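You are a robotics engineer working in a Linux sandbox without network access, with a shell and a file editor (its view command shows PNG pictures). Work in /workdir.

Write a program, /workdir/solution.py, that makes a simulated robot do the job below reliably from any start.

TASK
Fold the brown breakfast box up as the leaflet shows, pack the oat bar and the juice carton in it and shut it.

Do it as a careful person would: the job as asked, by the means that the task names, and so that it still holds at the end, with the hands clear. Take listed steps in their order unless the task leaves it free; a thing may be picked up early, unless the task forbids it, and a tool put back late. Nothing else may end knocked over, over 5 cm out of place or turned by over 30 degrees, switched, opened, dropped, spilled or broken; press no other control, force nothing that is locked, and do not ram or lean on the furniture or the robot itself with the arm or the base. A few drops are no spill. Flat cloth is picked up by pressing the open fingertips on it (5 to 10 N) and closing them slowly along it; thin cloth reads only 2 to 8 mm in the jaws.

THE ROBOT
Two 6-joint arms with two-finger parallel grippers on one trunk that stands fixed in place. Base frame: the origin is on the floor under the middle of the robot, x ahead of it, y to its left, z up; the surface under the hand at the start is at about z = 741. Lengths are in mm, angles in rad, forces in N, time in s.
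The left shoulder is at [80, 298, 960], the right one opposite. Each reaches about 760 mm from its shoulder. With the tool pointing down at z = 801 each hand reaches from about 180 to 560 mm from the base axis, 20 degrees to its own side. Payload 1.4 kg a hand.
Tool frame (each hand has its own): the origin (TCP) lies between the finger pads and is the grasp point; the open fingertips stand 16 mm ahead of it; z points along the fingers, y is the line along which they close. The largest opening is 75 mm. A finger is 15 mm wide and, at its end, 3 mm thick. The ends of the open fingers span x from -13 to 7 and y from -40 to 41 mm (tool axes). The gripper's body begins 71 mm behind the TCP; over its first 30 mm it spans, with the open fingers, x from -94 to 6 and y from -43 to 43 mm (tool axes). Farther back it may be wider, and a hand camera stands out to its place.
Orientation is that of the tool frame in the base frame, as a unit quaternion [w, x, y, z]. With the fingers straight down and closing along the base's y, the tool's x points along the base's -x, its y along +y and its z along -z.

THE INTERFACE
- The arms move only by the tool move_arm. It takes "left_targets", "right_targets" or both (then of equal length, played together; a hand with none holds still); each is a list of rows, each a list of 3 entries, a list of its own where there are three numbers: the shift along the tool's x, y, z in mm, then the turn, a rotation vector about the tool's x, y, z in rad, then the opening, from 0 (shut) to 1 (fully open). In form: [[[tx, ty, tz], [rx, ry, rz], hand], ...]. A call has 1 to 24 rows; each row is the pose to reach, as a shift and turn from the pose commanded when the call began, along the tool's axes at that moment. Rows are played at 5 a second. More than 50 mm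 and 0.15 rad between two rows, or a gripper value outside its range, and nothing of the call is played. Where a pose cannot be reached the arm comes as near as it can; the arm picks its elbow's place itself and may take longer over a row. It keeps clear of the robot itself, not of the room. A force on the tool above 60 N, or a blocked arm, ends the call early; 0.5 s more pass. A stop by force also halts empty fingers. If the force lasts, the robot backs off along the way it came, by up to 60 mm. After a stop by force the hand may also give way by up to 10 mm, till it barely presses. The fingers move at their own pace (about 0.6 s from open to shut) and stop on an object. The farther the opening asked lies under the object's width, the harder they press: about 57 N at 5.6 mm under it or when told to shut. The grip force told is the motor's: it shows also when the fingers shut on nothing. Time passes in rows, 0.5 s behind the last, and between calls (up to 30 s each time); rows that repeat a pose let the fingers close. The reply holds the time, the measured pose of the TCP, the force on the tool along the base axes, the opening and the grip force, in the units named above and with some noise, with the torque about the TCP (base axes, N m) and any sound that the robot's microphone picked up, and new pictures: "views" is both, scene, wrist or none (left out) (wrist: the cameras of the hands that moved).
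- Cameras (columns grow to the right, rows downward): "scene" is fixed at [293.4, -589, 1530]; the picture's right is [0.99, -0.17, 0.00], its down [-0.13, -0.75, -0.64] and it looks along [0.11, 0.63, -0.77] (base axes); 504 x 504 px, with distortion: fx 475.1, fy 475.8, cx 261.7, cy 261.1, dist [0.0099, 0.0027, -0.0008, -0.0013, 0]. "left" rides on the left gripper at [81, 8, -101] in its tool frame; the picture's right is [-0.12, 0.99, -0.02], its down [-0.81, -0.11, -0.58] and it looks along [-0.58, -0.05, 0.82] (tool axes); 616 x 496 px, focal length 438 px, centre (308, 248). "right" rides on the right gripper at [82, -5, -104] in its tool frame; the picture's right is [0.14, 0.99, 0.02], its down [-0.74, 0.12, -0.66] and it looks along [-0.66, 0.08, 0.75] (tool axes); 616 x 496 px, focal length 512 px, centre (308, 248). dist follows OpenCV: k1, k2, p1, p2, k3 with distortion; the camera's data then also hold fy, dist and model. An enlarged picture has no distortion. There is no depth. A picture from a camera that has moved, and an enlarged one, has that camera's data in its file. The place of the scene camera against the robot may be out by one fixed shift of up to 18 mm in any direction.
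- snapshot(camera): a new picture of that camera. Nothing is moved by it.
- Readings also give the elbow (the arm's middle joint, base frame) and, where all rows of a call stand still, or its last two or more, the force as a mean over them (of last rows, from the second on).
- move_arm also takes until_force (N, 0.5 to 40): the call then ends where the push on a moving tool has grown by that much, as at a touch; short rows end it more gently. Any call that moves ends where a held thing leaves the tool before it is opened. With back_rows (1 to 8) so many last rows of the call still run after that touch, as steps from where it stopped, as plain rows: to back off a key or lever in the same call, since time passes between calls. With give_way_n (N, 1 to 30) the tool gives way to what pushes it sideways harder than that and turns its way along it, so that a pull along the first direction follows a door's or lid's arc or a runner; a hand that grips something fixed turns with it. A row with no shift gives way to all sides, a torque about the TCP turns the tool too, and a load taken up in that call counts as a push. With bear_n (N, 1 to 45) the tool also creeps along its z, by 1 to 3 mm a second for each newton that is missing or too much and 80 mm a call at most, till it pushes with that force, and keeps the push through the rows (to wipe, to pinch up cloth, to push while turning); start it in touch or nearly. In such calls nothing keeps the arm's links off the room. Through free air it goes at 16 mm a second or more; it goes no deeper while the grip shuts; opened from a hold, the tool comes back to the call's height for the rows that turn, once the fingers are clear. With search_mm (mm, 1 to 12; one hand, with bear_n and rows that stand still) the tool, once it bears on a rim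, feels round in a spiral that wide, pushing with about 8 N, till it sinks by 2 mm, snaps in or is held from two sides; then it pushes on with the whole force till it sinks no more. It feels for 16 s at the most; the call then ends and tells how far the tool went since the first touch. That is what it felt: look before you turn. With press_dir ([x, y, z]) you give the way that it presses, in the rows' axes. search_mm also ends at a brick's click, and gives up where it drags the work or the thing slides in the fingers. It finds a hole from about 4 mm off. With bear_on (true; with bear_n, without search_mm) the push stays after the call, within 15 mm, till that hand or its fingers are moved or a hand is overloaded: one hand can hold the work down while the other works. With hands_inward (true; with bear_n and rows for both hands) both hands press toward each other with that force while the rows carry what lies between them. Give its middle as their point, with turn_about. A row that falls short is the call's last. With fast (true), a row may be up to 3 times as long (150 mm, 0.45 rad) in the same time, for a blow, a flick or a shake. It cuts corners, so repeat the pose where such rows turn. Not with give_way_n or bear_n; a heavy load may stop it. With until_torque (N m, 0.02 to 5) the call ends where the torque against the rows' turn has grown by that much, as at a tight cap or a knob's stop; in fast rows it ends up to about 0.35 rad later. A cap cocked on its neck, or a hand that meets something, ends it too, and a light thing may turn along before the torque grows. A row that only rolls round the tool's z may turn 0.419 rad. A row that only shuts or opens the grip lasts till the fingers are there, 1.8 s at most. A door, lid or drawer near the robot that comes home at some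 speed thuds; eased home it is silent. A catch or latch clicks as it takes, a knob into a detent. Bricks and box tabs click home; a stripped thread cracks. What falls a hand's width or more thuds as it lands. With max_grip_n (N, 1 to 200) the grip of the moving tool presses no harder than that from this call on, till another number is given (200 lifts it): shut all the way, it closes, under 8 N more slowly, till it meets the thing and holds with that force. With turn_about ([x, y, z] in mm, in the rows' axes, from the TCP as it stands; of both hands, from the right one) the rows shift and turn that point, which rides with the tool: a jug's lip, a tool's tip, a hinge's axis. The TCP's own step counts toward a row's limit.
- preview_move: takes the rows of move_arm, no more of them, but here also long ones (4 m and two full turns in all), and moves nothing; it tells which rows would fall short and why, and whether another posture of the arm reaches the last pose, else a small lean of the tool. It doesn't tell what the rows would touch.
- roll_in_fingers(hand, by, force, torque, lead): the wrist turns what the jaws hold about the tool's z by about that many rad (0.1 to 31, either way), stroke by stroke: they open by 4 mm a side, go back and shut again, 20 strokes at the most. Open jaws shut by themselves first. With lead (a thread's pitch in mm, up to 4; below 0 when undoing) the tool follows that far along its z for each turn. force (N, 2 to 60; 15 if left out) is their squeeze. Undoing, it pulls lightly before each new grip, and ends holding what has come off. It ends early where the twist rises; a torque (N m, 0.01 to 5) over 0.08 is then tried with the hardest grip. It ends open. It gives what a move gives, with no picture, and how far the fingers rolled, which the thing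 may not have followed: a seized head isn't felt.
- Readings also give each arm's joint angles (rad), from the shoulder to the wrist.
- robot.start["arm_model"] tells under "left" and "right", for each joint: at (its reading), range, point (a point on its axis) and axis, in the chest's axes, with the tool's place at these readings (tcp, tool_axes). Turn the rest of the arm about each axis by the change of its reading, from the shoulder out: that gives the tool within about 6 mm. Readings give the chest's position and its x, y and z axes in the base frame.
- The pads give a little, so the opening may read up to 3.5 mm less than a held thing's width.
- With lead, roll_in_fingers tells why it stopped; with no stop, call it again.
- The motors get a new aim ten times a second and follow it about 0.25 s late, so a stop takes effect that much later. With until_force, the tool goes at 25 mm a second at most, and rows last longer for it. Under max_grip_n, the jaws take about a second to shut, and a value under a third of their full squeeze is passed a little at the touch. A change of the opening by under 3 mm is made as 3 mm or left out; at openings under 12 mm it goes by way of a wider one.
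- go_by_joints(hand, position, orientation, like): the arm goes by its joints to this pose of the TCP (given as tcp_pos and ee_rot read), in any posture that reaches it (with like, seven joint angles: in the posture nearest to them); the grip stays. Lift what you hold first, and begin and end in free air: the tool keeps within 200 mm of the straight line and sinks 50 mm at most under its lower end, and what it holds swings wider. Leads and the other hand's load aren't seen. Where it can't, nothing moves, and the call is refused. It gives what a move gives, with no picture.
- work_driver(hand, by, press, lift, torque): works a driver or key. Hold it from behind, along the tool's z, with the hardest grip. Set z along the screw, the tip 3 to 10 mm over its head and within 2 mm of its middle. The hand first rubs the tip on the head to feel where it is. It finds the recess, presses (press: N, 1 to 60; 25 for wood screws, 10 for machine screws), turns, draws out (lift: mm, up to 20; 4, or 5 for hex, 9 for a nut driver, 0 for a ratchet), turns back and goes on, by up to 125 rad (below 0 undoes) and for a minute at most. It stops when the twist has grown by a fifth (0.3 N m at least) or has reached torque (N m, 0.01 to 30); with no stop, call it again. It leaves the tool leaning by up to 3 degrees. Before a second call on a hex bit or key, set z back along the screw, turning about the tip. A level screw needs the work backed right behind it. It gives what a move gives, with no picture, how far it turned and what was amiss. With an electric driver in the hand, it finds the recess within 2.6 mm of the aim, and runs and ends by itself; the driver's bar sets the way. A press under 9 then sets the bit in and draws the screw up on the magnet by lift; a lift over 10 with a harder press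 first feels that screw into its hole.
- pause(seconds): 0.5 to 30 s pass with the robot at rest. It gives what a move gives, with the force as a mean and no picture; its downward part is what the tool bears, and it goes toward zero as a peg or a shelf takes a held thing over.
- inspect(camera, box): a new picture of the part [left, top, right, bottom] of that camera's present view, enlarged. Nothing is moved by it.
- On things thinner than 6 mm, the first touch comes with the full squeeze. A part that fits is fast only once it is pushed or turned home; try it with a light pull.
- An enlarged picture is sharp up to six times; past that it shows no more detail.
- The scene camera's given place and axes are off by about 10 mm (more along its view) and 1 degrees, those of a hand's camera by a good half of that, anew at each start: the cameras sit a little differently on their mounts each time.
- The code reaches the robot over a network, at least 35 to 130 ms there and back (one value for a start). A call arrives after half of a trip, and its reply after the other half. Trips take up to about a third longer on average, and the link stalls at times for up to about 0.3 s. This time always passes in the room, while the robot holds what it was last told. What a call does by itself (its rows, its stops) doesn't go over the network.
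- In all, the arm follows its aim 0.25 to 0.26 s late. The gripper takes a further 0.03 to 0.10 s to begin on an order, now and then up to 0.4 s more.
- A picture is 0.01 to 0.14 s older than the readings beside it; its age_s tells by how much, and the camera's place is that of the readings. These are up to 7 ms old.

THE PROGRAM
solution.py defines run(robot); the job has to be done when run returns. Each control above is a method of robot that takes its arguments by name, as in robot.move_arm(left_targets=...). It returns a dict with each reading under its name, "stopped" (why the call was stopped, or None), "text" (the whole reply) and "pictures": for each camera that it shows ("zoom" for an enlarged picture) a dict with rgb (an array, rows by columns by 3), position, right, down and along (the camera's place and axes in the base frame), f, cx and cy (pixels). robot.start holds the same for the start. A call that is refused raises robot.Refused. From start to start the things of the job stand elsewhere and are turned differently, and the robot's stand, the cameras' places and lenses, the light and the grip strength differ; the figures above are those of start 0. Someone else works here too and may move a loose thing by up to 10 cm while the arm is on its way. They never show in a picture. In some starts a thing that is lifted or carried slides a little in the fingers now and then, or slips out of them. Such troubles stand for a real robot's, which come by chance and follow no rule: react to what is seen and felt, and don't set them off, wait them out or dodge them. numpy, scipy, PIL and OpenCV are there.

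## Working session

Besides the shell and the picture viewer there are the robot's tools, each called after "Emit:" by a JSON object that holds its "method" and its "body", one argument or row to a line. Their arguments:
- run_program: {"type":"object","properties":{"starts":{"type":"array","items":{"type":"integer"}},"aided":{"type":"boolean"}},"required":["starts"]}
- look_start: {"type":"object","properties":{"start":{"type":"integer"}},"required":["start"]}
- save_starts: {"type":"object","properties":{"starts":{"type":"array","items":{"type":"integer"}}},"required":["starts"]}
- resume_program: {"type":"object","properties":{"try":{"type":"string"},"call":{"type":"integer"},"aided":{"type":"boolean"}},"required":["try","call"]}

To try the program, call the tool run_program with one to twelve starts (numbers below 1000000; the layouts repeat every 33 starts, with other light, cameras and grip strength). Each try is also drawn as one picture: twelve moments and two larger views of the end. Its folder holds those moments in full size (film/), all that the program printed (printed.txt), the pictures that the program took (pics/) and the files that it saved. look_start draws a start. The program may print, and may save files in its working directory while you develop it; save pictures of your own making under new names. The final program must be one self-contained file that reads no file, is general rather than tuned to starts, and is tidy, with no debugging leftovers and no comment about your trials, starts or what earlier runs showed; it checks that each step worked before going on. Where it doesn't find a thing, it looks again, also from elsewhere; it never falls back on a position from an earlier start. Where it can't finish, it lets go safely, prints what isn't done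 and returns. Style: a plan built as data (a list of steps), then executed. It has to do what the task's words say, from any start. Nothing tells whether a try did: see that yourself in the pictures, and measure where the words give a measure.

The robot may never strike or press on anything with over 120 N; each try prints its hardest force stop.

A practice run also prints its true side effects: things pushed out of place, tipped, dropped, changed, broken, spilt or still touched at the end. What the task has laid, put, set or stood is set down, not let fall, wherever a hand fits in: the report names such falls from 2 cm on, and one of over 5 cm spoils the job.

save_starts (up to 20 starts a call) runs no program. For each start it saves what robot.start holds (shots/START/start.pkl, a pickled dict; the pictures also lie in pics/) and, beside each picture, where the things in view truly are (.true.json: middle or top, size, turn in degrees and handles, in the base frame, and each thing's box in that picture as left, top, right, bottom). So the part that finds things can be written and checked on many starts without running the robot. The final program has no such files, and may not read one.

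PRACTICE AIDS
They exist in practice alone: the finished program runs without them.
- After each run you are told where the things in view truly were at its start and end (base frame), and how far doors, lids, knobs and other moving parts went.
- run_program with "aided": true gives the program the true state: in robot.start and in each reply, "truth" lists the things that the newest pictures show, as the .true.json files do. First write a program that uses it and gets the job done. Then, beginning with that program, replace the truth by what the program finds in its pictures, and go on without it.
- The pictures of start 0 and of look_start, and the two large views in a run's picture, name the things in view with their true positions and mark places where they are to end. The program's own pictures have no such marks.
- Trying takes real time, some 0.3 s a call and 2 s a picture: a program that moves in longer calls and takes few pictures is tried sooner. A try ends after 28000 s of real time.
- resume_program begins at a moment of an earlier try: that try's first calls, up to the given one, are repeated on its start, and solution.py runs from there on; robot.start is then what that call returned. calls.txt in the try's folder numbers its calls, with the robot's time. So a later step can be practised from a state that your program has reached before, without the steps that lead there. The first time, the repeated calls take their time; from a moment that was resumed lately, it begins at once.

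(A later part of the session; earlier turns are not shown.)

Emit:
{"method": "run_program", "body": {
  "starts": [0,1,3,4,5,7,8,10],
  "aided": true
}}

```text
start 0: the program ran to its end; ended at 855 s after 359 calls; force stops 0; side effects: togo back is still touched; togo left back ear is still touched; picture: runs/108_start0/film.png
truly, at the start (base frame, mm): brown breakfast box middle [417.0, 68.0, 742.0], turned -146.0 degrees; oat bar middle [366.0, -306.0, 750.0], turned 132.0 degrees; brown breakfast box inside top [420.0, 65.0, 744.0], turned -146.0 degrees; juice carton middle [366.0, 344.0, 756.0], turned 84.0 degrees; brown breakfast box right back ear middle [361.0, -90.0, 742.0], turned to 0.0 degrees (shut 90.0, open 0.0); brown breakfast box right outer wall middle [299.0, -11.0, 742.0], turned to 0.0 degrees (shut 90.0, open 0.0); brown breakfast box right wall top middle [267.0, -32.0, 742.0], turned to 0.0 degrees (shut 90.0, open 0.0); brown breakfast box right inner wall middle [236.0, -53.0, 742.0], turned to 0.0 degrees (shut 90.0, open 0.0); brown breakfast box front wall middle [361.0, 152.0, 742.0], turned to 0.0 degrees (shut 90.0, open 0.0); brown breakfast box left front ear middle [474.0, 226.0, 742.0], turned to -0.0 degrees (shut 90.0, open 0.0); brown breakfast box right lid wing middle [427.0, -168.0, 742.0], turned to 0.0 degrees (shut 90.0, open 0.0); brown breakfast box back wall middle [474.0, -16.0, 742.0], turned to -0.0 degrees (shut 90.0, open 0.0); brown breakfast box right front ear middle [250.0, 76.0, 742.0], turned to -0.0 degrees (shut 90.0, open 0.0); brown breakfast box left outer wall middle [536.0, 148.0, 742.0], turned to 0.0 degrees (shut 90.0, open 0.0); brown breakfast box lid middle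 [529.0, -99.0, 742.0], turned to 0.0 degrees (shut 90.0, open 0.0); brown breakfast box left wall top middle [568.0, 169.0, 742.0], turned to 0.0 degrees (shut 90.0, open 0.0)
truly, at the end (base frame, mm): brown breakfast box middle [472.0, -31.0, 742.0], turned -87.0 degrees; oat bar middle [582.0, -343.0, 750.0], turned 175.0 degrees; brown breakfast box inside top [476.0, -30.0, 744.0], turned -87.0 degrees; juice carton middle [590.0, 328.0, 756.0], turned 93.0 degrees; brown breakfast box left back ear middle [532.0, 108.0, 775.0], turned to -0.3 degrees (shut 90.0, open 0.0); brown breakfast box left lid wing middle [536.0, 96.0, 877.0], turned to 0.0 degrees (shut 90.0, open 0.0); brown breakfast box left outer wall middle [464.0, 112.0, 742.0], turned to 0.2 degrees (shut 90.0, open 0.0); brown breakfast box back wall middle [540.0, -27.0, 777.0], turned to 87.8 degrees (shut 90.0, open 0.0); brown breakfast box right lid wing middle [551.0, -149.0, 877.0], turned to 0.0 degrees (shut 90.0, open 0.0); brown breakfast box right wall top middle [478.0, -136.0, 811.0], turned to 93.7 degrees (shut 90.0, open 0.0); brown breakfast box left wall top middle [461.0, 150.0, 743.0], turned to 1.1 degrees (shut 90.0, open 0.0); brown breakfast box lid middle [544.0, -26.0, 876.0], turned to -0.0 degrees (shut 90.0, open 0.0); brown breakfast box right front ear middle [441.0, -138.0, 776.0], turned to 89.6 degrees (shut 90.0, open 0.0); brown breakfast box right outer wall middle [479.0, -139.0, 777.0], turned to 89.6 degrees (shut 90.0, open 0.0); brown breakfast box right inner wall middle [478.0, -132.0, 777.0], turned to 85.7 degrees (shut 90.0, open 0.0); brown breakfast box left inner wall middle [459.0, 187.0, 744.0], turned to 1.2 degrees (shut 90.0, open 0.0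)
truly, parts that move: brown breakfast box right back ear turns from 90 (shut) to 0 (open) degrees: 0 at the start, 0 to 144.8 on the way, 89.6 at the end; brown breakfast box right outer wall turns from 90 (shut) to 0 (open) degrees: 0 at the start, -0.7 to 90.4 on the way, 89.6 at the end; brown breakfast box right wall top turns from 90 (shut) to 0 (open) degrees: 0 at the start, 0 to 98.9 on the way, 93.7 at the end; brown breakfast box right inner wall turns from 90 (shut) to 0 (open) degrees: 0 at the start, 0 to 99.1 on the way, 85.7 at the end; brown breakfast box front wall turns from 90 (shut) to 0 (open) degrees: 0 at the start, -0.6 to 147.8 on the way, 88.2 at the end; brown breakfast box left front ear turns from 90 (shut) to 0 (open) degrees: -0 at the start, -24.3 to 1.4 on the way, -9.3 at the end; brown breakfast box right lid wing turns from 90 (shut) to 0 (open) degrees: 0 at the start, 0 to 0 on the way, 0 at the end; brown breakfast box back wall turns from 90 (shut) to 0 (open) degrees: -0 at the start, -0 to 97.2 on the way, 87.8 at the end
Could not roll the right side wall over its ears (attempt 1): the tabs did not click.
Could not roll the right side wall over its ears (attempt 2): the tabs did not click.
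Could not roll the right side wall over its ears (attempt 3): the tabs did not click.
TROUBLE 359 could not roll the right side wall over its ears ['carry_out:45']

start 1: the program ran to its end; ended at 1102 s after 454 calls; force stops 0; side effects: togo right side is still touched; togo right inner is still touched; picture: runs/108_start1/film.png
truly, at the start (base frame, mm): brown breakfast box middle [406.0, 180.0, 744.0], turned -158.0 degrees; oat bar middle [510.0, 419.0, 751.0], turned -18.0 degrees; brown breakfast box inside top [408.0, 176.0, 746.0], turned -158.0 degrees; juice carton middle [273.0, -47.0, 758.0], turned -89.0 degrees; brown breakfast box right lid wing middle [367.0, -53.0, 744.0], turned to 0.0 degrees (shut 90.0, open 0.0); brown breakfast box right front ear middle [244.0, 222.0, 744.0], turned to -0.0 degrees (shut 90.0, open 0.0); brown breakfast box tuck flap middle [517.0, -95.0, 744.0], turned to -0.0 degrees (shut 90.0, open 0.0); brown breakfast box front wall middle [369.0, 273.0, 744.0], turned to 0.0 degrees (shut 90.0, open 0.0); brown breakfast box lid middle [481.0, -6.0, 744.0], turned to 0.0 degrees (shut 90.0, open 0.0)
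truly, at the end (base frame, mm): brown breakfast box middle [431.0, 10.0, 744.0], turned -91.0 degrees; oat bar middle [578.0, 335.0, 751.0], turned 4.0 degrees; brown breakfast box inside top [435.0, 10.0, 746.0], turned -91.0 degrees; juice carton middle [584.0, -337.0, 758.0], turned -93.0 degrees; brown breakfast box right front ear middle [393.0, -94.0, 778.0], turned to 90.0 degrees (shut 90.0, open 0.0); brown breakfast box right inner wall middle [430.0, -91.0, 780.0], turned to 93.1 degrees (shut 90.0, open 0.0); brown breakfast box right outer wall middle [430.0, -98.0, 779.0], turned to 90.3 degrees (shut 90.0, open 0.0); brown breakfast box right wall top middle [430.0, -94.0, 813.0], turned to 87.3 degrees (shut 90.0, open 0.0); brown breakfast box right back ear middle [467.0, -95.0, 778.0], turned to 90.0 degrees (shut 90.0, open 0.0); brown breakfast box left lid wing middle [501.0, 133.0, 879.0], turned to 0.0 degrees (shut 90.0, open 0.0); brown breakfast box front wall middle [364.0, 11.0, 779.0], turned to 89.4 degrees (shut 90.0, open 0.0); brown breakfast box left wall top middle [432.0, 115.0, 813.0], turned to 93.8 degrees (shut 90.0, open 0.0); brown breakfast box right lid wing middle [498.0, -113.0, 879.0], turned to 0.0 degrees (shut 90.0, open 0.0); brown breakfast box back wall middle [498.0, 10.0, 779.0], turned to 89.4 degrees (shut 90.0, open 0.0); brown breakfast box left outer wall middle [432.0, 119.0, 779.0], turned to 89.6 degrees (shut 90.0, open 0.0); brown breakfast box left inner wall middle [432.0, 112.0, 779.0], turned to 85.6 degrees (shut 90.0, open 0.0)
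truly, parts that move: brown breakfast box right lid wing turns from 90 (shut) to 0 (open) degrees: 0 at the start, 0 to 0 on the way, 0 at the end; brown breakfast box right front ear turns from 90 (shut) to 0 (open) degrees: -0 at the start, -45.1 to 141.1 on the way, 90 at the end; brown breakfast box tuck flap turns from 90 (shut) to 0 (open) degrees: -0 at the start, -0 to -0 on the way, 0 at the end; brown breakfast box front wall turns from 90 (shut) to 0 (open) degrees: 0 at the start, -1.1 to 153.5 on the way, 89.4 at the end; brown breakfast box lid turns from 90 (shut) to 0 (open) degrees: 0 at the start, -0.2 to 0 on the way, -0.2 at the end; brown breakfast box left front ear turns from 90 (shut) to 0 (open) degrees: -0 at the start, -44.9 to 147 on the way, 89.6 at the end; brown breakfast box right outer wall turns from 90 (shut) to 0 (open) degrees: -0 at the start, -0.4 to 90.4 on the way, 90.3 at the end; brown breakfast box right wall top turns from 90 (shut) to 0 (open) degrees: -0 at the start, -0 to 93.4 on the way, 87.3 at the end
Could not roll the left side wall over its ears (attempt 1): the tabs did not click.
Could not roll the left side wall over its ears (attempt 2): the tabs did not click.
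Could not roll the left side wall over its ears (attempt 3): the tabs did not click.
TROUBLE 454 could not roll the left side wall over its ears ['carry_out:45']

start 3: the program ran to its end; ended at 1240 s after 550 calls; force stops 0; side effects: none; picture: runs/108_start3/film.png
truly, at the start (base frame, mm): brown breakfast box middle [419.0, 154.0, 743.0], turned -139.0 degrees; oat bar middle [500.0, 467.0, 750.0], turned 9.0 degrees; brown breakfast box inside top [421.0, 151.0, 744.0], turned -139.0 degrees; juice carton middle [577.0, -194.0, 758.0], turned -145.0 degrees; brown breakfast box left front ear middle [455.0, 318.0, 743.0], turned to -0.0 degrees (shut 90.0, open 0.0); brown breakfast box front wall middle [353.0, 230.0, 743.0], turned to 0.0 degrees (shut 90.0, open 0.0); brown breakfast box right lid wing middle [458.0, -79.0, 743.0], turned to 0.0 degrees (shut 90.0, open 0.0); brown breakfast box right front ear middle [251.0, 140.0, 743.0], turned to -0.0 degrees (shut 90.0, open 0.0); brown breakfast box right back ear middle [382.0, -10.0, 743.0], turned to 0.0 degrees (shut 90.0, open 0.0)
truly, at the end (base frame, mm): brown breakfast box left wall top middle [423.0, 109.0, 812.0], turned to 83.7 degrees (shut 90.0, open 0.0); brown breakfast box right wall top middle [444.0, -100.0, 812.0], turned to 88.1 degrees (shut 90.0, open 0.0); brown breakfast box left front ear middle [386.0, 105.0, 777.0], turned to 89.6 degrees (shut 90.0, open 0.0); brown breakfast box left lid wing middle [424.0, 101.0, 784.0], turned to 89.1 degrees (shut 90.0, open 0.0); brown breakfast box left inner wall middle [423.0, 105.0, 779.0], turned to 95.7 degrees (shut 90.0, open 0.0); brown breakfast box left outer wall middle [422.0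, 112.0, 778.0], turned to 89.6 degrees (shut 90.0, open 0.0); brown breakfast box lid middle [434.0, 4.0, 810.0], turned to 91.1 degrees (shut 90.0, open 0.0); brown breakfast box right lid wing middle [444.0, -93.0, 784.0], turned to 89.1 degrees (shut 90.0, open 0.0); brown breakfast box right inner wall middle [444.0, -97.0, 778.0], turned to 91.3 degrees (shut 90.0, open 0.0); brown breakfast box right outer wall middle [445.0, -104.0, 778.0], turned to 89.6 degrees (shut 90.0, open 0.0); brown breakfast box front wall middle [367.0, -3.0, 777.0], turned to 89.4 degrees (shut 90.0, open 0.0); brown breakfast box tuck flap middle [370.0, -2.0, 776.0], turned to 88.5 degrees (shut 90.0, open 0.0); brown breakfast box back wall middle [499.0, 11.0, 778.0], turned to 90.9 degrees (shut 90.0, open 0.0)
truly, parts that move: brown breakfast box left front ear turns from 90 (shut) to 0 (open) degrees: -0 at the start, -39.9 to 144.9 on the way, 89.6 at the end; brown breakfast box front wall turns from 90 (shut) to 0 (open) degrees: 0 at the start, -1.4 to 152.1 on the way, 89.4 at the end; brown breakfast box right lid wing turns from 90 (shut) to 0 (open) degrees: 0 at the start, -0.1 to 92.8 on the way, 89.1 at the end; brown breakfast box right front ear turns from 90 (shut) to 0 (open) degrees: -0 at the start, -40.2 to 144 on the way, 89.6 at the end; brown breakfast box right back ear turns from 90 (shut) to 0 (open) degrees: 0 at the start, 0 to 149.3 on the way, 89.6 at the end; brown breakfast box left outer wall turns from 90 (shut) to 0 (open) degrees: 0 at the start, -1.1 to 90.4 on the way, 89.6 at the end; brown breakfast box left wall top turns from 90 (shut) to 0 (open) degrees: 0 at the start, 0 to 99.3 on the way, 83.7 at the end; brown breakfast box left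 inner wall turns from 90 (shut) to 0 (open) degrees: 0 at the start, 0 to 107.7 on the way, 95.7 at the end
done 2133s

start 4: the program ran to its end; ended at 1202 s after 532 calls; force stops 0; side effects: none; picture: runs/108_start4/film.png
truly, at the start (base frame, mm): brown breakfast box middle [322.0, -91.0, 738.0], turned -95.0 degrees; oat bar middle [503.0, 266.0, 745.0], turned 84.0 degrees; brown breakfast box inside top [326.0, -91.0, 739.0], turned -95.0 degrees; juice carton middle [341.0, -416.0, 752.0], turned -1.0 degrees; brown breakfast box right outer wall middle [311.0, -234.0, 738.0], turned to 0.0 degrees (shut 90.0, open 0.0); brown breakfast box right wall top middle [308.0, -271.0, 738.0], turned to 0.0 degrees (shut 90.0, open 0.0); brown breakfast box right back ear middle [411.0, -234.0, 738.0], turned to 0.0 degrees (shut 90.0, open 0.0); brown breakfast box right inner wall middle [305.0, -309.0, 738.0], turned to 0.0 degrees (shut 90.0, open 0.0); brown breakfast box right front ear middle [212.0, -218.0, 738.0], turned to -0.0 degrees (shut 90.0, open 0.0); brown breakfast box back wall middle [423.0, -99.0, 738.0], turned to -0.0 degrees (shut 90.0, open 0.0); brown breakfast box front wall middle [221.0, -83.0, 738.0], turned to 0.0 degrees (shut 90.0, open 0.0); brown breakfast box right lid wing middle [513.0, -230.0, 738.0], turned to 0.0 degrees (shut 90.0, open 0.0); brown breakfast box lid middle [522.0, -107.0, 738.0], turned to -0.0 degrees (shut 90.0, open 0.0); brown breakfast box left outer wall middle [333.0, 51.0, 738.0], turned to 0.0 degrees (shut 90.0, open 0.0); brown breakfast box left back ear middle [432.0, 36.0, 738.0], turned to 0.0 degrees (shut 90.0, open 0.0); brown breakfast box left front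 ear middle [233.0, 51.0, 738.0], turned to -0.0 degrees (shut 90.0, open 0.0)
truly, at the end (base frame, mm): brown breakfast box right wall top middle [442.0, -98.0, 807.0], turned to 83.6 degrees (shut 90.0, open 0.0); brown breakfast box left wall top middle [433.0, 112.0, 807.0], turned to 82.4 degrees (shut 90.0, open 0.0); brown breakfast box left lid wing middle [434.0, 104.0, 779.0], turned to 89.1 degrees (shut 90.0, open 0.0); brown breakfast box right lid wing middle [442.0, -90.0, 779.0], turned to 89.1 degrees (shut 90.0, open 0.0); brown breakfast box right inner wall middle [442.0, -94.0, 774.0], turned to 95.7 degrees (shut 90.0, open 0.0); brown breakfast box left inner wall middle [434.0, 108.0, 774.0], turned to 96.9 degrees (shut 90.0, open 0.0); brown breakfast box right outer wall middle [442.0, -102.0, 773.0], turned to 89.6 degrees (shut 90.0, open 0.0); brown breakfast box left outer wall middle [433.0, 115.0, 773.0], turned to 89.6 degrees (shut 90.0, open 0.0); brown breakfast box lid middle [438.0, 7.0, 805.0], turned to 91.0 degrees (shut 90.0, open 0.0); brown breakfast box front wall middle [371.0, 4.0, 772.0], turned to 89.3 degrees (shut 90.0, open 0.0); brown breakfast box tuck flap middle [374.0, 4.0, 771.0], turned to 88.7 degrees (shut 90.0, open 0.0); brown breakfast box back wall middle [503.0, 10.0, 773.0], turned to 91.1 degrees (shut 90.0, open 0.0); leaflet middle [784.0, 5.0, 869.0], turned -90.0 degrees
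truly, parts that move: brown breakfast box right outer wall turns from 90 (shut) to 0 (open) degrees: 0 at the start, -2.2 to 90.4 on the way, 89.6 at the end; brown breakfast box right wall top turns from 90 (shut) to 0 (open) degrees: 0 at the start, 0 to 91.5 on the way, 83.6 at the end; brown breakfast box right back ear turns from 90 (shut) to 0 (open) degrees: 0 at the start, 0 to 144.3 on the way, 89.6 at the end; brown breakfast box right inner wall turns from 90 (shut) to 0 (open) degrees: 0 at the start, 0 to 109.7 on the way, 95.7 at the end; brown breakfast box right front ear turns from 90 (shut) to 0 (open) degrees: -0 at the start, -76.6 to 140.9 on the way, 89.6 at the end; brown breakfast box back wall turns from 90 (shut) to 0 (open) degrees: -0 at the start, -0 to 95.4 on the way, 91.1 at the end; brown breakfast box front wall turns from 90 (shut) to 0 (open) degrees: 0 at the start, -0.9 to 162 on the way, 89.3 at the end; brown breakfast box right lid wing turns from 90 (shut) to 0 (open) degrees: 0 at the start, 0 to 92.6 on the way, 89.1 at the end
done 2077s

start 5: the program ran to its end; ended at 1144 s after 511 calls; force stops 0; side effects: none; picture: runs/108_start5/film.png
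truly, at the start (base frame, mm): brown breakfast box middle [298.0, 51.0, 751.0], turned -116.0 degrees; oat bar middle [338.0, 349.0, 758.0], turned 143.0 degrees; brown breakfast box inside top [302.0, 49.0, 752.0], turned -116.0 degrees; juice carton middle [374.0, -335.0, 764.0], turned 155.0 degrees; brown breakfast box left outer wall middle [360.0, 179.0, 751.0], turned to 0.0 degrees (shut 90.0, open 0.0); brown breakfast box right back ear middle [329.0, -114.0, 751.0], turned to 0.0 degrees (shut 90.0, open 0.0); brown breakfast box left wall top middle [377.0, 213.0, 751.0], turned to 0.0 degrees (shut 90.0, open 0.0); brown breakfast box left inner wall middle [393.0, 247.0, 751.0], turned to 0.0 degrees (shut 90.0, open 0.0); brown breakfast box right outer wall middle [236.0, -78.0, 751.0], turned to 0.0 degrees (shut 90.0, open 0.0); brown breakfast box right wall top middle [219.0, -112.0, 751.0], turned to 0.0 degrees (shut 90.0, open 0.0); brown breakfast box left front ear middle [267.0, 216.0, 751.0], turned to -0.0 degrees (shut 90.0, open 0.0); brown breakfast box left back ear middle [447.0, 129.0, 751.0], turned to 0.0 degrees (shut 90.0, open 0.0); brown breakfast box right inner wall middle [203.0, -146.0, 751.0], turned to 0.0 degrees (shut 90.0, open 0.0); brown breakfast box right lid wing middle [426.0, -148.0, 751.0], turned to 0.0 degrees (shut 90.0, open 0.0); brown breakfast box back wall middle [389.0, 7.0, 751.0], turned to -0.0 degrees (shut 90.0, open 0.0); brown breakfast box front wall middle [207.0, 94.0, 751.0], turned to 0.0 degrees (shut 90.0, open 0.0)
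truly, at the end (base frame, mm): brown breakfast box left wall top middle [445.0, 112.0, 820.0], turned to 85.7 degrees (shut 90.0, open 0.0); brown breakfast box left lid wing middle [446.0, 104.0, 791.0], turned to 89.1 degrees (shut 90.0, open 0.0); brown breakfast box right wall top middle [450.0, -98.0, 820.0], turned to 83.7 degrees (shut 90.0, open 0.0); brown breakfast box left outer wall middle [445.0, 115.0, 785.0], turned to 89.6 degrees (shut 90.0, open 0.0); brown breakfast box left inner wall middle [445.0, 108.0, 786.0], turned to 93.7 degrees (shut 90.0, open 0.0); brown breakfast box lid middle [448.0, 7.0, 817.0], turned to 90.9 degrees (shut 90.0, open 0.0); brown breakfast box right inner wall middle [450.0, -95.0, 786.0], turned to 95.6 degrees (shut 90.0, open 0.0); brown breakfast box right outer wall middle [450.0, -102.0, 785.0], turned to 89.6 degrees (shut 90.0, open 0.0); brown breakfast box front wall middle [381.0, 5.0, 785.0], turned to 89.2 degrees (shut 90.0, open 0.0); brown breakfast box tuck flap middle [384.0, 5.0, 784.0], turned to 88.7 degrees (shut 90.0, open 0.0); brown breakfast box back wall middle [513.0, 8.0, 785.0], turned to 91.1 degrees (shut 90.0, open 0.0); leaflet middle [784.0, 40.0, 882.0], turned -92.0 degrees
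truly, parts that move: brown breakfast box left outer wall turns from 90 (shut) to 0 (open) degrees: 0 at the start, -1.1 to 90.4 on the way, 89.6 at the end; brown breakfast box right back ear turns from 90 (shut) to 0 (open) degrees: 0 at the start, 0 to 143.6 on the way, 89.6 at the end; brown breakfast box left wall top turns from 90 (shut) to 0 (open) degrees: 0 at the start, 0 to 99.1 on the way, 85.7 at the end; brown breakfast box left inner wall turns from 90 (shut) to 0 (open) degrees: 0 at the start, 0 to 101.9 on the way, 93.7 at the end; brown breakfast box right outer wall turns from 90 (shut) to 0 (open) degrees: 0 at the start, -1.6 to 90.4 on the way, 89.6 at the end; brown breakfast box right wall top turns from 90 (shut) to 0 (open) degrees: 0 at the start, 0 to 95.3 on the way, 83.7 at the end; brown breakfast box left front ear turns from 90 (shut) to 0 (open) degrees: -0 at the start, -76.5 to 145.7 on the way, 89.6 at the end; brown breakfast box left back ear turns from 90 (shut) to 0 (open) degrees: 0 at the start, -0.7 to 139 on the way, 89.6 at the end
done 2019s

start 7: the program ran to its end; ended at 1261 s after 571 calls; force stops 0; side effects: none; picture: runs/108_start7/film.png
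truly, at the start (base frame, mm): brown breakfast box middle [358.0, 55.0, 732.0], turned -47.0 degrees; oat bar middle [328.0, 465.0, 740.0], turned 43.0 degrees; brown breakfast box inside top [361.0, 58.0, 734.0], turned -47.0 degrees; brown breakfast box front wall middle [284.0, -13.0, 732.0], turned to 0.0 degrees (shut 90.0, open 0.0); brown breakfast box right front ear middle [376.0, -112.0, 732.0], turned to -0.0 degrees (shut 90.0, open 0.0); brown breakfast box right outer wall middle [455.0, -50.0, 732.0], turned to 0.0 degrees (shut 90.0, open 0.0); brown breakfast box right wall top middle [481.0, -78.0, 732.0], turned to 0.0 degrees (shut 90.0, open 0.0); brown breakfast box right inner wall middle [506.0, -105.0, 732.0], turned to 0.0 degrees (shut 90.0, open 0.0); brown breakfast box left front ear middle [194.0, 87.0, 732.0], turned to -0.0 degrees (shut 90.0, open 0.0); brown breakfast box back wall middle [433.0, 124.0, 732.0], turned to -0.0 degrees (shut 90.0, open 0.0); brown breakfast box right back ear middle [523.0, 23.0, 732.0], turned to 0.0 degrees (shut 90.0, open 0.0); brown breakfast box left outer wall middle [261.0, 160.0, 732.0], turned to 0.0 degrees (shut 90.0, open 0.0); brown breakfast box left wall top middle [236.0, 188.0, 732.0], turned to 0.0 degrees (shut 90.0, open 0.0); brown breakfast box left back ear middle [340.0, 222.0, 732.0], turned to 0.0 degrees (shut 90.0, open 0.0); brown breakfast box left inner wall middle [211.0, 216.0, 732.0], turned to 0.0 degrees (shut 90.0, open 0.0); brown breakfast box left lid wing middle [423.0, 282.0, 732.0], turned to 0.0 degrees (shut 90.0, open 0.0)
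truly, at the end (base frame, mm): brown breakfast box left wall top middle [429.0, 118.0, 802.0], turned to 85.9 degrees (shut 90.0, open 0.0); brown breakfast box right wall top middle [439.0, -92.0, 802.0], turned to 84.4 degrees (shut 90.0, open 0.0); brown breakfast box left lid wing middle [429.0, 110.0, 773.0], turned to 89.1 degrees (shut 90.0, open 0.0); brown breakfast box left inner wall middle [429.0, 114.0, 768.0], turned to 93.5 degrees (shut 90.0, open 0.0); brown breakfast box left outer wall middle [428.0, 121.0, 767.0], turned to 89.6 degrees (shut 90.0, open 0.0); brown breakfast box right lid wing middle [438.0, -85.0, 773.0], turned to 89.1 degrees (shut 90.0, open 0.0); brown breakfast box lid middle [434.0, 13.0, 799.0], turned to 91.0 degrees (shut 90.0, open 0.0); brown breakfast box right inner wall middle [438.0, -89.0, 768.0], turned to 95.0 degrees (shut 90.0, open 0.0); brown breakfast box right outer wall middle [439.0, -96.0, 767.0], turned to 89.6 degrees (shut 90.0, open 0.0); brown breakfast box front wall middle [367.0, 9.0, 767.0], turned to 89.3 degrees (shut 90.0, open 0.0); brown breakfast box tuck flap middle [370.0, 10.0, 766.0], turned to 88.6 degrees (shut 90.0, open 0.0); brown breakfast box back wall middle [499.0, 16.0, 767.0], turned to 91.0 degrees (shut 90.0, open 0.0); leaflet middle [801.0, 100.0, 864.0], turned -84.0 degrees
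truly, parts that move: brown breakfast box front wall turns from 90 (shut) to 0 (open) degrees: 0 at the start, -0.8 to 161.8 on the way, 89.3 at the end; brown breakfast box right front ear turns from 90 (shut) to 0 (open) degrees: -0 at the start, -75.8 to 143.2 on the way, 89.6 at the end; brown breakfast box right outer wall turns from 90 (shut) to 0 (open) degrees: 0 at the start, -2.3 to 90.4 on the way, 89.6 at the end; brown breakfast box right wall top turns from 90 (shut) to 0 (open) degrees: 0 at the start, -0.1 to 98.2 on the way, 84.4 at the end; brown breakfast box right inner wall turns from 90 (shut) to 0 (open) degrees: 0 at the start, -0.1 to 109.4 on the way, 95 at the end; brown breakfast box left front ear turns from 90 (shut) to 0 (open) degrees: -0 at the start, -75.8 to 145.5 on the way, 89.6 at the end; brown breakfast box back wall turns from 90 (shut) to 0 (open) degrees: -0 at the start, -0.7 to 96 on the way, 91 at the end; brown breakfast box right back ear turns from 90 (shut) to 0 (open) degrees: 0 at the start, 0 to 146.3 on the way, 89.6 at the end
Could not square the blank (attempt 1): the box does not look as expected.
done 2077s

start 8: the program ran to its end; ended at 1222 s after 533 calls; force stops 0; side effects: none; picture: runs/108_start8/film.png
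truly, at the start (base frame, mm): brown breakfast box middle [368.0, 199.0, 748.0], turned -149.0 degrees; oat bar middle [274.0, 440.0, 756.0], turned -49.0 degrees; brown breakfast box inside top [370.0, 196.0, 750.0], turned -149.0 degrees; juice carton middle [326.0, -316.0, 761.0], turned -115.0 degrees; brown breakfast box front wall middle [316.0, 285.0, 748.0], turned to 0.0 degrees (shut 90.0, open 0.0); brown breakfast box left front ear middle [432.0, 354.0, 748.0], turned to -0.0 degrees (shut 90.0, open 0.0); brown breakfast box right front ear middle [201.0, 214.0, 748.0], turned to -0.0 degrees (shut 90.0, open 0.0); brown breakfast box left outer wall middle [490.0, 273.0, 748.0], turned to 0.0 degrees (shut 90.0, open 0.0); brown breakfast box right outer wall middle [246.0, 125.0, 748.0], turned to 0.0 degrees (shut 90.0, open 0.0); brown breakfast box left wall top middle [523.0, 293.0, 748.0], turned to 0.0 degrees (shut 90.0, open 0.0); brown breakfast box back wall middle [421.0, 113.0, 748.0], turned to -0.0 degrees (shut 90.0, open 0.0); brown breakfast box right wall top middle [214.0, 105.0, 748.0], turned to 0.0 degrees (shut 90.0, open 0.0); brown breakfast box left inner wall middle [555.0, 312.0, 748.0], turned to 0.0 degrees (shut 90.0, open 0.0); brown breakfast box left back ear middle [535.0, 184.0, 748.0], turned to 0.0 degrees (shut 90.0, open 0.0); brown breakfast box right inner wall middle [182.0, 86.0, 748.0], turned to 0.0 degrees (shut 90.0, open 0.0); brown breakfast box lid middle [472.0, 28.0, 748.0], turned to 0.0 degrees (shut 90.0, open 0.0)
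truly, at the end (base frame, mm): brown breakfast box right wall top middle [466.0, -97.0, 818.0], turned to 82.2 degrees (shut 90.0, open 0.0); brown breakfast box left wall top middle [446.0, 112.0, 817.0], turned to 94.0 degrees (shut 90.0, open 0.0); brown breakfast box right lid wing middle [466.0, -90.0, 789.0], turned to 89.1 degrees (shut 90.0, open 0.0); brown breakfast box right inner wall middle [466.0, -94.0, 784.0], turned to 97.1 degrees (shut 90.0, open 0.0); brown breakfast box right outer wall middle [467.0, -101.0, 783.0], turned to 89.7 degrees (shut 90.0, open 0.0); brown breakfast box lid middle [457.0, 7.0, 815.0], turned to 91.0 degrees (shut 90.0, open 0.0); brown breakfast box left lid wing middle [447.0, 104.0, 789.0], turned to 89.1 degrees (shut 90.0, open 0.0); brown breakfast box left inner wall middle [447.0, 108.0, 783.0], turned to 85.4 degrees (shut 90.0, open 0.0); brown breakfast box left outer wall middle [446.0, 115.0, 783.0], turned to 89.6 degrees (shut 90.0, open 0.0); brown breakfast box front wall middle [390.0, 1.0, 782.0], turned to 89.3 degrees (shut 90.0, open 0.0); brown breakfast box tuck flap middle [393.0, 1.0, 781.0], turned to 88.6 degrees (shut 90.0, open 0.0); brown breakfast box back wall middle [522.0, 14.0, 783.0], turned to 91.0 degrees (shut 90.0, open 0.0); leaflet middle [746.0, -19.0, 879.0], turned -92.0 degrees
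truly, parts that move: brown breakfast box front wall turns from 90 (shut) to 0 (open) degrees: 0 at the start, -2.3 to 146.2 on the way, 89.3 at the end; brown breakfast box left front ear turns from 90 (shut) to 0 (open) degrees: -0 at the start, -19.3 to 146.7 on the way, 89.6 at the end; brown breakfast box right front ear turns from 90 (shut) to 0 (open) degrees: -0 at the start, -20.1 to 138.5 on the way, 89.6 at the end; brown breakfast box left outer wall turns from 90 (shut) to 0 (open) degrees: 0 at the start, -1.2 to 90.3 on the way, 89.6 at the end; brown breakfast box right outer wall turns from 90 (shut) to 0 (open) degrees: 0 at the start, -0.7 to 90.8 on the way, 89.7 at the end; brown breakfast box left wall top turns from 90 (shut) to 0 (open) degrees: 0 at the start, 0 to 99.6 on the way, 94 at the end; brown breakfast box back wall turns from 90 (shut) to 0 (open) degrees: -0 at the start, -0 to 97.1 on the way, 91 at the end; brown breakfast box right wall top turns from 90 (shut) to 0 (open) degrees: 0 at the start, 0 to 94.3 on the way, 82.2 at the end
done 2122s

start 10: the program ran to its end; ended at 1248 s after 557 calls; force stops 0; side effects: none; picture: runs/108_start10/film.png
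truly, at the start (base frame, mm): brown breakfast box middle [376.0, -82.0, 734.0], turned -31.0 degrees; oat bar middle [482.0, 293.0, 741.0], turned -29.0 degrees; brown breakfast box inside top [378.0, -78.0, 736.0], turned -31.0 degrees; juice carton middle [363.0, -406.0, 747.0], turned -59.0 degrees; brown breakfast box left back ear middle [311.0, 73.0, 734.0], turned to 0.0 degrees (shut 90.0, open 0.0); brown breakfast box left lid wing middle [373.0, 154.0, 734.0], turned to 0.0 degrees (shut 90.0, open 0.0); brown breakfast box left outer wall middle [253.0, -9.0, 734.0], turned to -0.0 degrees (shut 90.0, open 0.0); brown breakfast box left wall top middle [221.0, 11.0, 734.0], turned to -0.0 degrees (shut 90.0, open 0.0); brown breakfast box back wall middle [428.0, 5.0, 734.0], turned to -0.0 degrees (shut 90.0, open 0.0); brown breakfast box left inner wall middle [189.0, 30.0, 734.0], turned to -0.0 degrees (shut 90.0, open 0.0); brown breakfast box front wall middle [325.0, -168.0, 734.0], turned to 0.0 degrees (shut 90.0, open 0.0); brown breakfast box lid middle [479.0, 91.0, 734.0], turned to 0.0 degrees (shut 90.0, open 0.0); brown breakfast box left front ear middle [209.0, -98.0, 734.0], turned to -0.0 degrees (shut 90.0, open 0.0); brown breakfast box right front ear middle [441.0, -236.0, 734.0], turned to -0.0 degrees (shut 90.0, open 0.0); brown breakfast box tuck flap middle [528.0, 173.0, 734.0], turned to -0.0 degrees (shut 90.0, open 0.0); brown breakfast box right outer wall middle [499.0, -155.0, 734.0], turned to 0.0 degrees (shut 90.0, open 0.0)
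truly, at the end (base frame, mm): brown breakfast box left wall top middle [426.0, 121.0, 803.0], turned to 93.7 degrees (shut 90.0, open 0.0); brown breakfast box right wall top middle [437.0, -89.0, 803.0], turned to 84.0 degrees (shut 90.0, open 0.0); brown breakfast box left lid wing middle [426.0, 113.0, 775.0], turned to 89.1 degrees (shut 90.0, open 0.0); brown breakfast box right front ear middle [400.0, -91.0, 768.0], turned to 89.6 degrees (shut 90.0, open 0.0); brown breakfast box right lid wing middle [437.0, -81.0, 775.0], turned to 89.1 degrees (shut 90.0, open 0.0); brown breakfast box left outer wall middle [426.0, 124.0, 769.0], turned to 89.6 degrees (shut 90.0, open 0.0); brown breakfast box left inner wall middle [426.0, 117.0, 769.0], turned to 85.7 degrees (shut 90.0, open 0.0); brown breakfast box lid middle [432.0, 16.0, 801.0], turned to 90.9 degrees (shut 90.0, open 0.0); brown breakfast box right inner wall middle [437.0, -85.0, 770.0], turned to 95.4 degrees (shut 90.0, open 0.0); brown breakfast box right outer wall middle [437.0, -92.0, 769.0], turned to 89.6 degrees (shut 90.0, open 0.0); brown breakfast box front wall middle [365.0, 12.0, 768.0], turned to 89.2 degrees (shut 90.0, open 0.0); brown breakfast box tuck flap middle [368.0, 13.0, 767.0], turned to 88.7 degrees (shut 90.0, open 0.0); brown breakfast box back wall middle [497.0, 19.0, 769.0], turned to 91.1 degrees (shut 90.0, open 0.0)
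truly, parts that move: brown breakfast box left back ear turns from 90 (shut) to 0 (open) degrees: 0 at the start, -0.2 to 138.9 on the way, 89.6 at the end; brown breakfast box left lid wing turns from 90 (shut) to 0 (open) degrees: 0 at the start, 0 to 90.1 on the way, 89.1 at the end; brown breakfast box left outer wall turns from 90 (shut) to 0 (open) degrees: -0 at the start, -1.2 to 90.4 on the way, 89.6 at the end; brown breakfast box left wall top turns from 90 (shut) to 0 (open) degrees: -0 at the start, -0 to 99.2 on the way, 93.7 at the end; brown breakfast box back wall turns from 90 (shut) to 0 (open) degrees: -0 at the start, -0.4 to 95.3 on the way, 91.1 at the end; brown breakfast box left inner wall turns from 90 (shut) to 0 (open) degrees: -0 at the start, -0 to 110.3 on the way, 85.7 at the end; brown breakfast box front wall turns from 90 (shut) to 0 (open) degrees: 0 at the start, -0.7 to 161.9 on the way, 89.2 at the end; brown breakfast box lid turns from 90 (shut) to 0 (open) degrees: 0 at the start, -2.5 to 91 on the way, 90.9 at the end
done 2120s
```

```bash
cd /workdir && cat src/i_sides.py && RUN=108_start0 w/lg '11 roll' | head -90
```

```text
# ------------------------------------------------------------------- the ears and side walls

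ENDS = {1: "back", -1: "front"}
# For the right hand, with the ear at 0, 45, 100 and 145 degrees: camera's side, way of the lean, lean.
EAR_AIMS = {1: [(-115, -14, 54), (-115, -8, 49), (-130, -30, 47), (-135, -60, 42)],
            -1: [(-150, -75, 22), (-135, -37, 42), (-130, -20, 42), (-130, -10, 42)]}


def fold_ear(job, side, end):
    """Sweeps an ear far into the box with the shut fingers, so that it springs back to about square."""
    def at(angle, out=41, up=20):
        point = apply(swung(ear, angles[wall], angle), (side * (105 + out), end * (66.5 + up), -2.5))
        way = [np.interp(angle, (0, 45, 100, 145), column) for column in zip(*EAR_AIMS[end])]
        return shift(*point) @ mirrored(side, aim(*way))

    wall, ear, angles = f"{ENDS[end]} wall", f"{NAMES[side]} {ENDS[end]} ear", job.box.angles
    lean_back_wall(job, 86)  # keeps its ear off the floor and the lid's wing clear of the side wall
    start = angles[ear]
    if end > 0:
        approach = [at(start, 100, 70), at(start - 20, 95, 30), at(start - 35, 45)]
    else:
        approach = [at(start - 35, 55, 100), at(start - 35, 55)]
    job.reach(side, approach[0], 0)
    job.go(side, *approach)
    job.go(side, *map(at, np.linspace(start - 10, 147, 9)), speed=70)
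    job.rig.call("pause", seconds=10)
    job.go(side, *map(at, np.linspace(130, 55, 5)), shift(45 * side, 0, 65) @ at(55), speed=80)
    angles[ear] = 81
    job.look(side, (80 * side, 0, 30), {ear: 12, "front wall": 7, "back wall": 2})
    if angles[ear] < 55:
        raise Trouble("the ear does not stay folded")


def side_wall_finger(side, x, y, z, lean, back, opening, force=(0, 0, 0)):
    """A waypoint for the finger that faces the middle of the box, given as for the right hand."""
    at = one_finger((x, y, z), ry(lean) @ rx(back) @ aim(-90), -X, opening)
    return At(mirrored(side, at.pose), opening, np.multiply(force, (side, 1, 1)))


def rolling(side, inner, down=0, clear=0):
    """A waypoint with one fingertip on the inner wall, and the other by the middle of the upright outer wall."""
    top = min(.85 * inner, 88)
    x, y, z = apply(swung("right inner wall", 90, top, inner - top), (min(210 + inner / 4, 231), 15, -1.5))
    across = 109.5 + np.interp(inner, (70, 90, 120), (11, 8, 0)) - x
    up = max(z - 42 + max(inner - 105, 0) / 4, 0)
    lean = np.degrees(np.arctan2(up, across))
    return side_wall_finger(side, x + clear, y, z, lean, 38, min(np.hypot(across, up), FULL), (-min(down / 2, 1.2), 0, -down))


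def raise_side_wall(job, side):
    """Scoops a side wall off the table and stands it up. Leaves the open fingers astride its top."""
    def under(x, z, lean):
        return side_wall_finger(side, x, 0, z, lean, 25, 0)

    def raising(outer, inner, opening=0):
        fold = swung("right inner wall", outer, inner / 2, inner / 2)
        return side_wall_finger(side, *apply(fold, (224, 15, -1.5)), 56, 38, opening, outer / 55 * fold[:3, 2])

    outer, held = f"{NAMES[side]} outer wall", inv(job.box.pose) @ job.arms[-side].goal
    holding_down = At(tilted(side, -1) @ held, force=-6 * Z)
    if outer in job.creased:
        job.reach(side, rolling(side, 50, clear=125).pose, FULL)
        job.together({-side: [holding_down], side: [rolling(side, 50, clear=20)]}, speed=50)
    else:
        job.reach(side, under(275, 60, 45).pose, 0)
        job.together({-side: [tilted(side, 7) @ held], side: [At(), under(268, 10, 52)]})
        job.go(side, under(232, 10, 52), speed=60)
        job.together({-side: [holding_down], side: [under(225, 30, 55)]}, speed=60)
        job.go(side, *map(raising, (20, 40, 60, 78, 90), (35, 30, 20, 12, 15)), speed=80)
        if job.arms[side].off_goal() > 18:
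            job.go(side, raising(60, 0).pose, raising(25, 0).pose, speed=80)
            raise Trouble("the side wall does not come up")
        job.go(side, *[raising(90, 15 + .3 * opening, opening) for opening in (0, 9, 18, 27, 36, 44, 52, 60, 68)], speed=60)
    job.box.angles.update({outer: 45, f"{NAMES[side]} wall top": 30})
    job.creased.add(outer)


def roll_side_wall(job, side):
    """Rolls the inner part of a side wall over the ears and draws it in between the fingers."""
    arm = job.arms[side]
    raise_side_wall(job, side)
    for clear in (0, 7, 14):  # the outer fingertip may catch on the wall's top
        job.go(side, *[rolling(side, inner, inner / 30, clear) for inner in (50, 50, 70, 90)],
               rolling(side, 105, 3.5), speed=45, dwell=1)
        if arm.off_goal() < 14:
            break
    job.go(side, *[rolling(side, *stage) for stage in ((120, 3.5), (135, 3), (147, 2.4))], speed=40, dwell=1)
    if arm.off_goal() > 20:
        raise Trouble("the inner wall does not roll in")
    for squeezed in (97, 99, 100, 100):  # the tabs scrape over the floor for the last centimetre
        job.go(side, *[side_wall_finger(side, x, 15, z, 0, 38, 110 - x, (0, 0, -2))
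                       for x, z in ((78, 26), (82, 18), (82, 17), (88, 17), (92, 17), (squeezed, 17))], speed=25, dwell=3)
        if arm.width < 14.5:
            break
    else:
        raise Trouble("the inner wall does not come home")
    name = NAMES[side]
    job.box.angles.update({f"{name} {part}": 90 for part in ("outer wall", "wall top", "inner wall", "front ear", "back ear")})
    job.box.angles["front wall"] = 88.5
    lean_back_wall(job, 88)
    seat_tabs(job, side)


def seat_tabs(job, side):
    """Presses the wall's top down with the palm while the fingers guide the tabs to their slots."""
    def at(z, opening, down=0):
        return At(mirrored(side, shift(104.5, 24, z) @ rx(46) @ aim(-90)), opening, -down * Z)

    clicks = job.rig.clicks
    job.go(side, At(opening=20), at(32, 20), at(21, 20), at(21, 20, 8), speed=25)
    for opening, push in ((7.5, 14), (6.5, 14), (8, 16), (5.5, 16), (7, 20), (5, 20), (8.5, 24), (7, 24), (6, 24)):
        job.go(side, at(21, opening, push - 4), *[at(21, opening, push)] * 10)
        job.go(side, at(21, 14, push), dwell=6)
        if job.rig.clicks >= clicks + 2:
            break
    job.go(side, at(21, None), at(21, 24), At(), at(110, 24), speed=80)
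    job.look(side, (60 * side, 0, 30))
    if job.rig.clicks < clicks + 2:
        raise Trouble("the tabs did not click")


def hold_side_wall(job, side, x, y, angle):
    """Takes the box over by a finished side wall and sets it at a place."""
    grip = shift(105 * side, -5, 35) @ rx(39) @ aim(-90)
    if job.holder != side:
        job.reach(side, grip @ shift(z=-70), 30)
        job.go(side, grip)
        job.pinch(side)
        if job.holder:
            job.let_go(-side, 30, 90)
        job.holder = side
    job.rest(-side)
    job.box.pose = job.stand_at(x, y, angle)
    job.go(side, At(grip, force=-2 * Z), At(), At(), At(opening=22), speed=40, dwell=2)
    job.rig.settle(job.arms[side])
    job.pinch(side)
    job.go(side, At(force=-2 * Z))
    job.look(-side, (-70 * side, 0, 30), {"back wall": 2})
108_start0
== 241: 11 roll the right side wall over its ears
243 l [-93 69 58] e[-1.8 2.5 2.9] f[0.7 0.3 -0.2] w2.4 | r [268 0 10] e[-1.2 -8.9 -6.3] f[-0. 1.1 1. ] w0.0
244 r [232 0 10] e[-1. -2.6 0.1] f[0.1 1. 0.3] w0.0
245 l [-85 69 56] e[-1.3 2.3 -2.3] f[-0.5 -1.1 -5.7] w2.4 | r [225 0 30] e[2.2 -0.3 -4.2] f[-0.3 0.2 0.9] w0.0
246 r [100 15 117] e[-0.6 -1.4 1.9] f[-2.1 0.8 -1.2] w0.0
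247 r [105 15 83] e[-3.7 0.3 11.8] f[-2. 1.4 -3.6] w67.5
248 r [85 15 52] e[0.1 -1.2 -1.2] f[-1. -0.2 -2.7] w61.2
249 r [92 15 32] e[2.3 1.4 5.1] f[-2.1 2.2 -6.1] w34.6
 !! 250 ['stopped in row 9 (right hand): the held thing left the tool']
 !! 251 ['heard: click, click']
251 r [103 15 17] e[2.4 -0.9 3.3] f[-0.1 -0.6 -0.8] w12.9
252 l [-85 68 56] e[-2.7 1.2 -2.5] f[0.1 -0.4 -1.7] w2.4
253 r [105 24 21] e[1.4 -3.2 -4.1] f[0.1 -1.2 -6.2] w19.9
254 r [105 24 21] e[2.1 -3.3 -3.2] f[0. -1. -12.7] w9.1
255 r [105 24 21] e[1.8 -3.5 -3.6] f[0.1 -1.2 -12.2] w14.0
256 r [105 24 21] e[2.7 -3.6 -3.7] f[-0. -1. -12.6] w9.1
257 r [105 24 21] e[2.1 -3.9 -3.8] f[0.1 -1.3 -12. ] w14.0
258 r [105 24 21] e[2.9 -2.2 -2.1] f[-0.1 -0.9 -14.7] w9.1
259 r [105 24 21] e[2.8 -4. -3.7] f[0. -1.2 -14. ] w14.0
260 r [105 24 21] e[3.8 -4.1 -3.9] f[-0.1 -0.9 -14.9] w9.1
261 r [105 24 21] e[3.1 -3.7 -3.5] f[-0. -1.1 -14.4] w14.0
262 r [105 24 21] e[4.4 -3.9 -3.5] f[-0. -1.5 -17.9] w9.1
263 r [105 24 21] e[3.6 -4.3 -3.7] f[0.1 -1.4 -18.2] w14.0
264 r [105 24 21] e[4.4 -4.4 -3.7] f[-0. -1.5 -18.1] w9.1
265 r [105 24 21] e[4.4 -5. -4. ] f[-0.1 -0.9 -18.9] w14.3
266 r [105 24 21] e[5.7 -5.8 -4.8] f[0.1 -1.9 -21.8] w9.4
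267 r [105 24 21] e[5. -5.8 -5. ] f[0.2 -1.8 -21.9] w14.3
268 r [105 24 21] e[6.2 -5.7 -5. ] f[0. -2.2 -21.3] w9.1
269 r [105 24 21] e[5.4 -5.8 -4.8] f[0.1 -2.2 -21.1] w14.3
270 r [105 24 21] e[6.6 -5.9 -5. ] f[0. -2.3 -21. ] w9.1
271 r [105 24 21] e[5.9 -5.9 -5. ] f[0.1 -2.5 -20.5] w14.0
272 r [104 24 110] e[0.4 2.4 4.7] f[-0.2 0.4 -1.5] w24.1
 # 277 0.90/440 moved [8.5 -2.9 -1.3] -0.3 ERR [1. -1. 2.6] -0.1 fw=89 row=90(90)
RETRY 277 the tabs did not click ['roll_side_wall:103', 'seat_tabs:121']
278 r [144 -22 153] e[-0.5 0.3 0.6] f[0. 0.1 -0.4] w74.9
279 r [450 -174 958] e[2.6 1.1 1.5] f[-0.4 -0.2 0. ] w74.9
280 l [-92 70 53] e[0.5 -0.9 0.1] f[-0.6 -0.4 -0.6] w2.4
 # 285 0.91/542 moved [-0.7 -1.2 -1.1] 0.0 ERR [0.8 -1.4 1.5] -0.2 rwt=96(93)
288 l [-91 71 54] e[-0.3 -1.2 -0.1] f[0. -0.4 -6.7] w2.4 | r [118 15 72] e[-0.3 -1. 0.2] f[-0.1 0. -0.4] w74.9
289 r [85 15 52] e[-0.6 -16. -14.4] f[-0.3 0.5 -0.8] w60.9
290 r [85 15 52] e[-0.7 -17.6 -14.6] f[-0.4 0.9 -1.1] w60.9
291 r [85 15 52] e[-0.8 -16.8 -15.9] f[-0.1 0.3 -0.5] w60.9
292 r [92 15 32] e[0.3 -14. -11.6] f[-0.7 0.9 -0.4] w36.0
293 r [104 15 17] e[-0.3 -6.9 -5.8] f[0.2 1.1 -2.4] w13.3
294 l [-91 72 54] e[0.1 -1.6 -1.8] f[-0.7 -0.7 -2.7] w2.4
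295 r [104 24 21] e[0.6 -1.3 -0.5] f[0.1 -0.9 -6.9] w20.3
296 r [104 24 21] e[-0.3 -1. 0.4] f[0.2 -0.7 -12.9] w9.1
297 r [104 24 21] e[-1.3 -1.3 0.4] f[0.3 -0.7 -12.8] w14.0
298 r [104 24 21] e[-0. -1.4 0.1] f[0.1 -0.6 -13. ] w8.8
299 r [104 24 21] e[-0.8 -1.6 0.2] f[0.2 0.1 -13.9] w13.6
300 r [104 24 21] e[0.2 0.1 1.9] f[0. -0.1 -15.9] w9.4
301 r [104 24 21] e[-1.3 0.2 2.2] f[0.2 -0.2 -15.7] w14.3
302 r [104 24 21] e[0.6 -1. 1.1] f[0.1 -0.4 -15.6] w8.8
303 r [104 24 21] e[-0.3 -1.3 0.8] f[0.2 -0.2 -15.7] w13.6
304 r [104 24 21] e[1.1 -1.7 1.1] f[0.1 -0.2 -19.9] w8.8
305 r [104 24 21] e[0.3 -1.8 0.6] f[0.2 -0.2 -19.8] w13.6
306 r [104 24 21] e[1.8 -1.6 1.4] f[-0. -0.1 -20. ] w8.8
307 r [104 24 21] e[0.6 -1.6 0.9] f[0.1 0. -20.2] w13.6
308 r [104 24 21] e[2. -2.1 0.2] f[0.2 -0.3 -24.1] w8.8
309 r [104 24 21] e[1. -2.4 0.6] f[0.3 -0.2 -24.3] w14.0
310 r [104 24 21] e[2.2 -2.2 0.4] f[0.1 -0.3 -24. ] w8.8
311 r [104 24 21] e[1.2 -2.4 0.2] f[0.3 -0.4 -23.9] w13.6
312 r [104 24 21] e[2.5 -2.6 0.1] f[0.1 -0.5 -23.8] w8.8
313 r [104 24 21] e[1.2 -2.8 0. ] f[0.3 -0.7 -23.5] w13.6
314 r [104 24 110] e[-0.8 3.4 4.4] f[-0.2 0.9 -1.9] w23.8
 # 318 0.93/470 moved [2.5 -1.1 -0.1] -0.0 ERR [-0.1 -0.8 1.5] -0.1
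RETRY 318 the tabs did not click ['roll_side_wall:103', 'seat_tabs:121']
319 r [149 -27 152] e[-0.3 0.2 0.3] f[-0. 0.1 -0.5] w74.9
320 r [445 -182 954] e[2.4 0.9 2.7] f[-0.1 -0.1 -0.9] w74.9
321 l [-91 70 52] e[0.2 -0.5 0.2] f[0. 0.2 -1. ] w2.4
 # 326 0.91/538 moved [0.4 -0.7 -0.1] -0.0 ERR [0.6 -1.5 1.4] 0.0 rwt=96(94)
329 l [-91 71 52] e[-0.4 0.1 1.7] f[0.7 0.3 -6.9] w2.4 | r [118 15 72] e[-1.7 -0.8 0.5] f[0.7 -0.5 0.2] w74.9
330 r [85 15 52] e[-1. -16.9 -14.5] f[-0.3 0.8 -1. ] w60.9
331 r [85 15 52] e[-0.4 -17.3 -15.3] f[-0.2 0.5 -0.9] w60.9
332 r [85 15 52] e[-0.6 -17.4 -16.4] f[0. 0.1 -0. ] w60.9
333 r [92 15 32] e[0.1 -13.8 -12.2] f[-0.7 0.9 -0.2] w36.4
334 r [103 15 17] e[0.2 -6.3 -5.6] f[0.3 0. -0.7] w12.6
335 l [-91 70 52] e[-0.4 0.4 1.9] f[0.5 0.3 -3.1] w2.4
336 r [104 24 21] e[0.5 -1.9 -0.6] f[0.1 -0.8 -6.9] w20.6
337 r [104 24 21] e[0.1 -1.3 0.5] f[0.2 -1. -12.4] w9.1
338 r [104 24 21] e[-0.4 -2.1 0.3] f[0.1 0.2 -14.2] w14.3
339 r [104 24 21] e[0.6 -2.2 0.3] f[0. -0.1 -13.7] w8.8
340 r [104 24 21] e[-0.3 -2.2 0.4] f[0.1 0.2 -14.2] w13.6
341 r [104 24 21] e[0.8 -1. 1.6] f[-0. -0. -15.9] w9.4
342 r [104 24 21] e[-0.6 -0.8 1.9] f[0.1 0.1 -16. ] w14.3
343 r [104 24 21] e[0.7 -0.9 2. ] f[-0. 0.1 -16.2] w8.8
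344 r [104 24 21] e[-0. -0.7 2.2] f[0. 0.2 -16.2] w13.6
345 r [104 24 21] e[2.4 -2.2 0.3] f[-0. -0.5 -19.4] w8.8
346 r [104 24 21] e[1.6 -2.8 -0.2] f[0.1 -0.7 -19.1] w13.6
```

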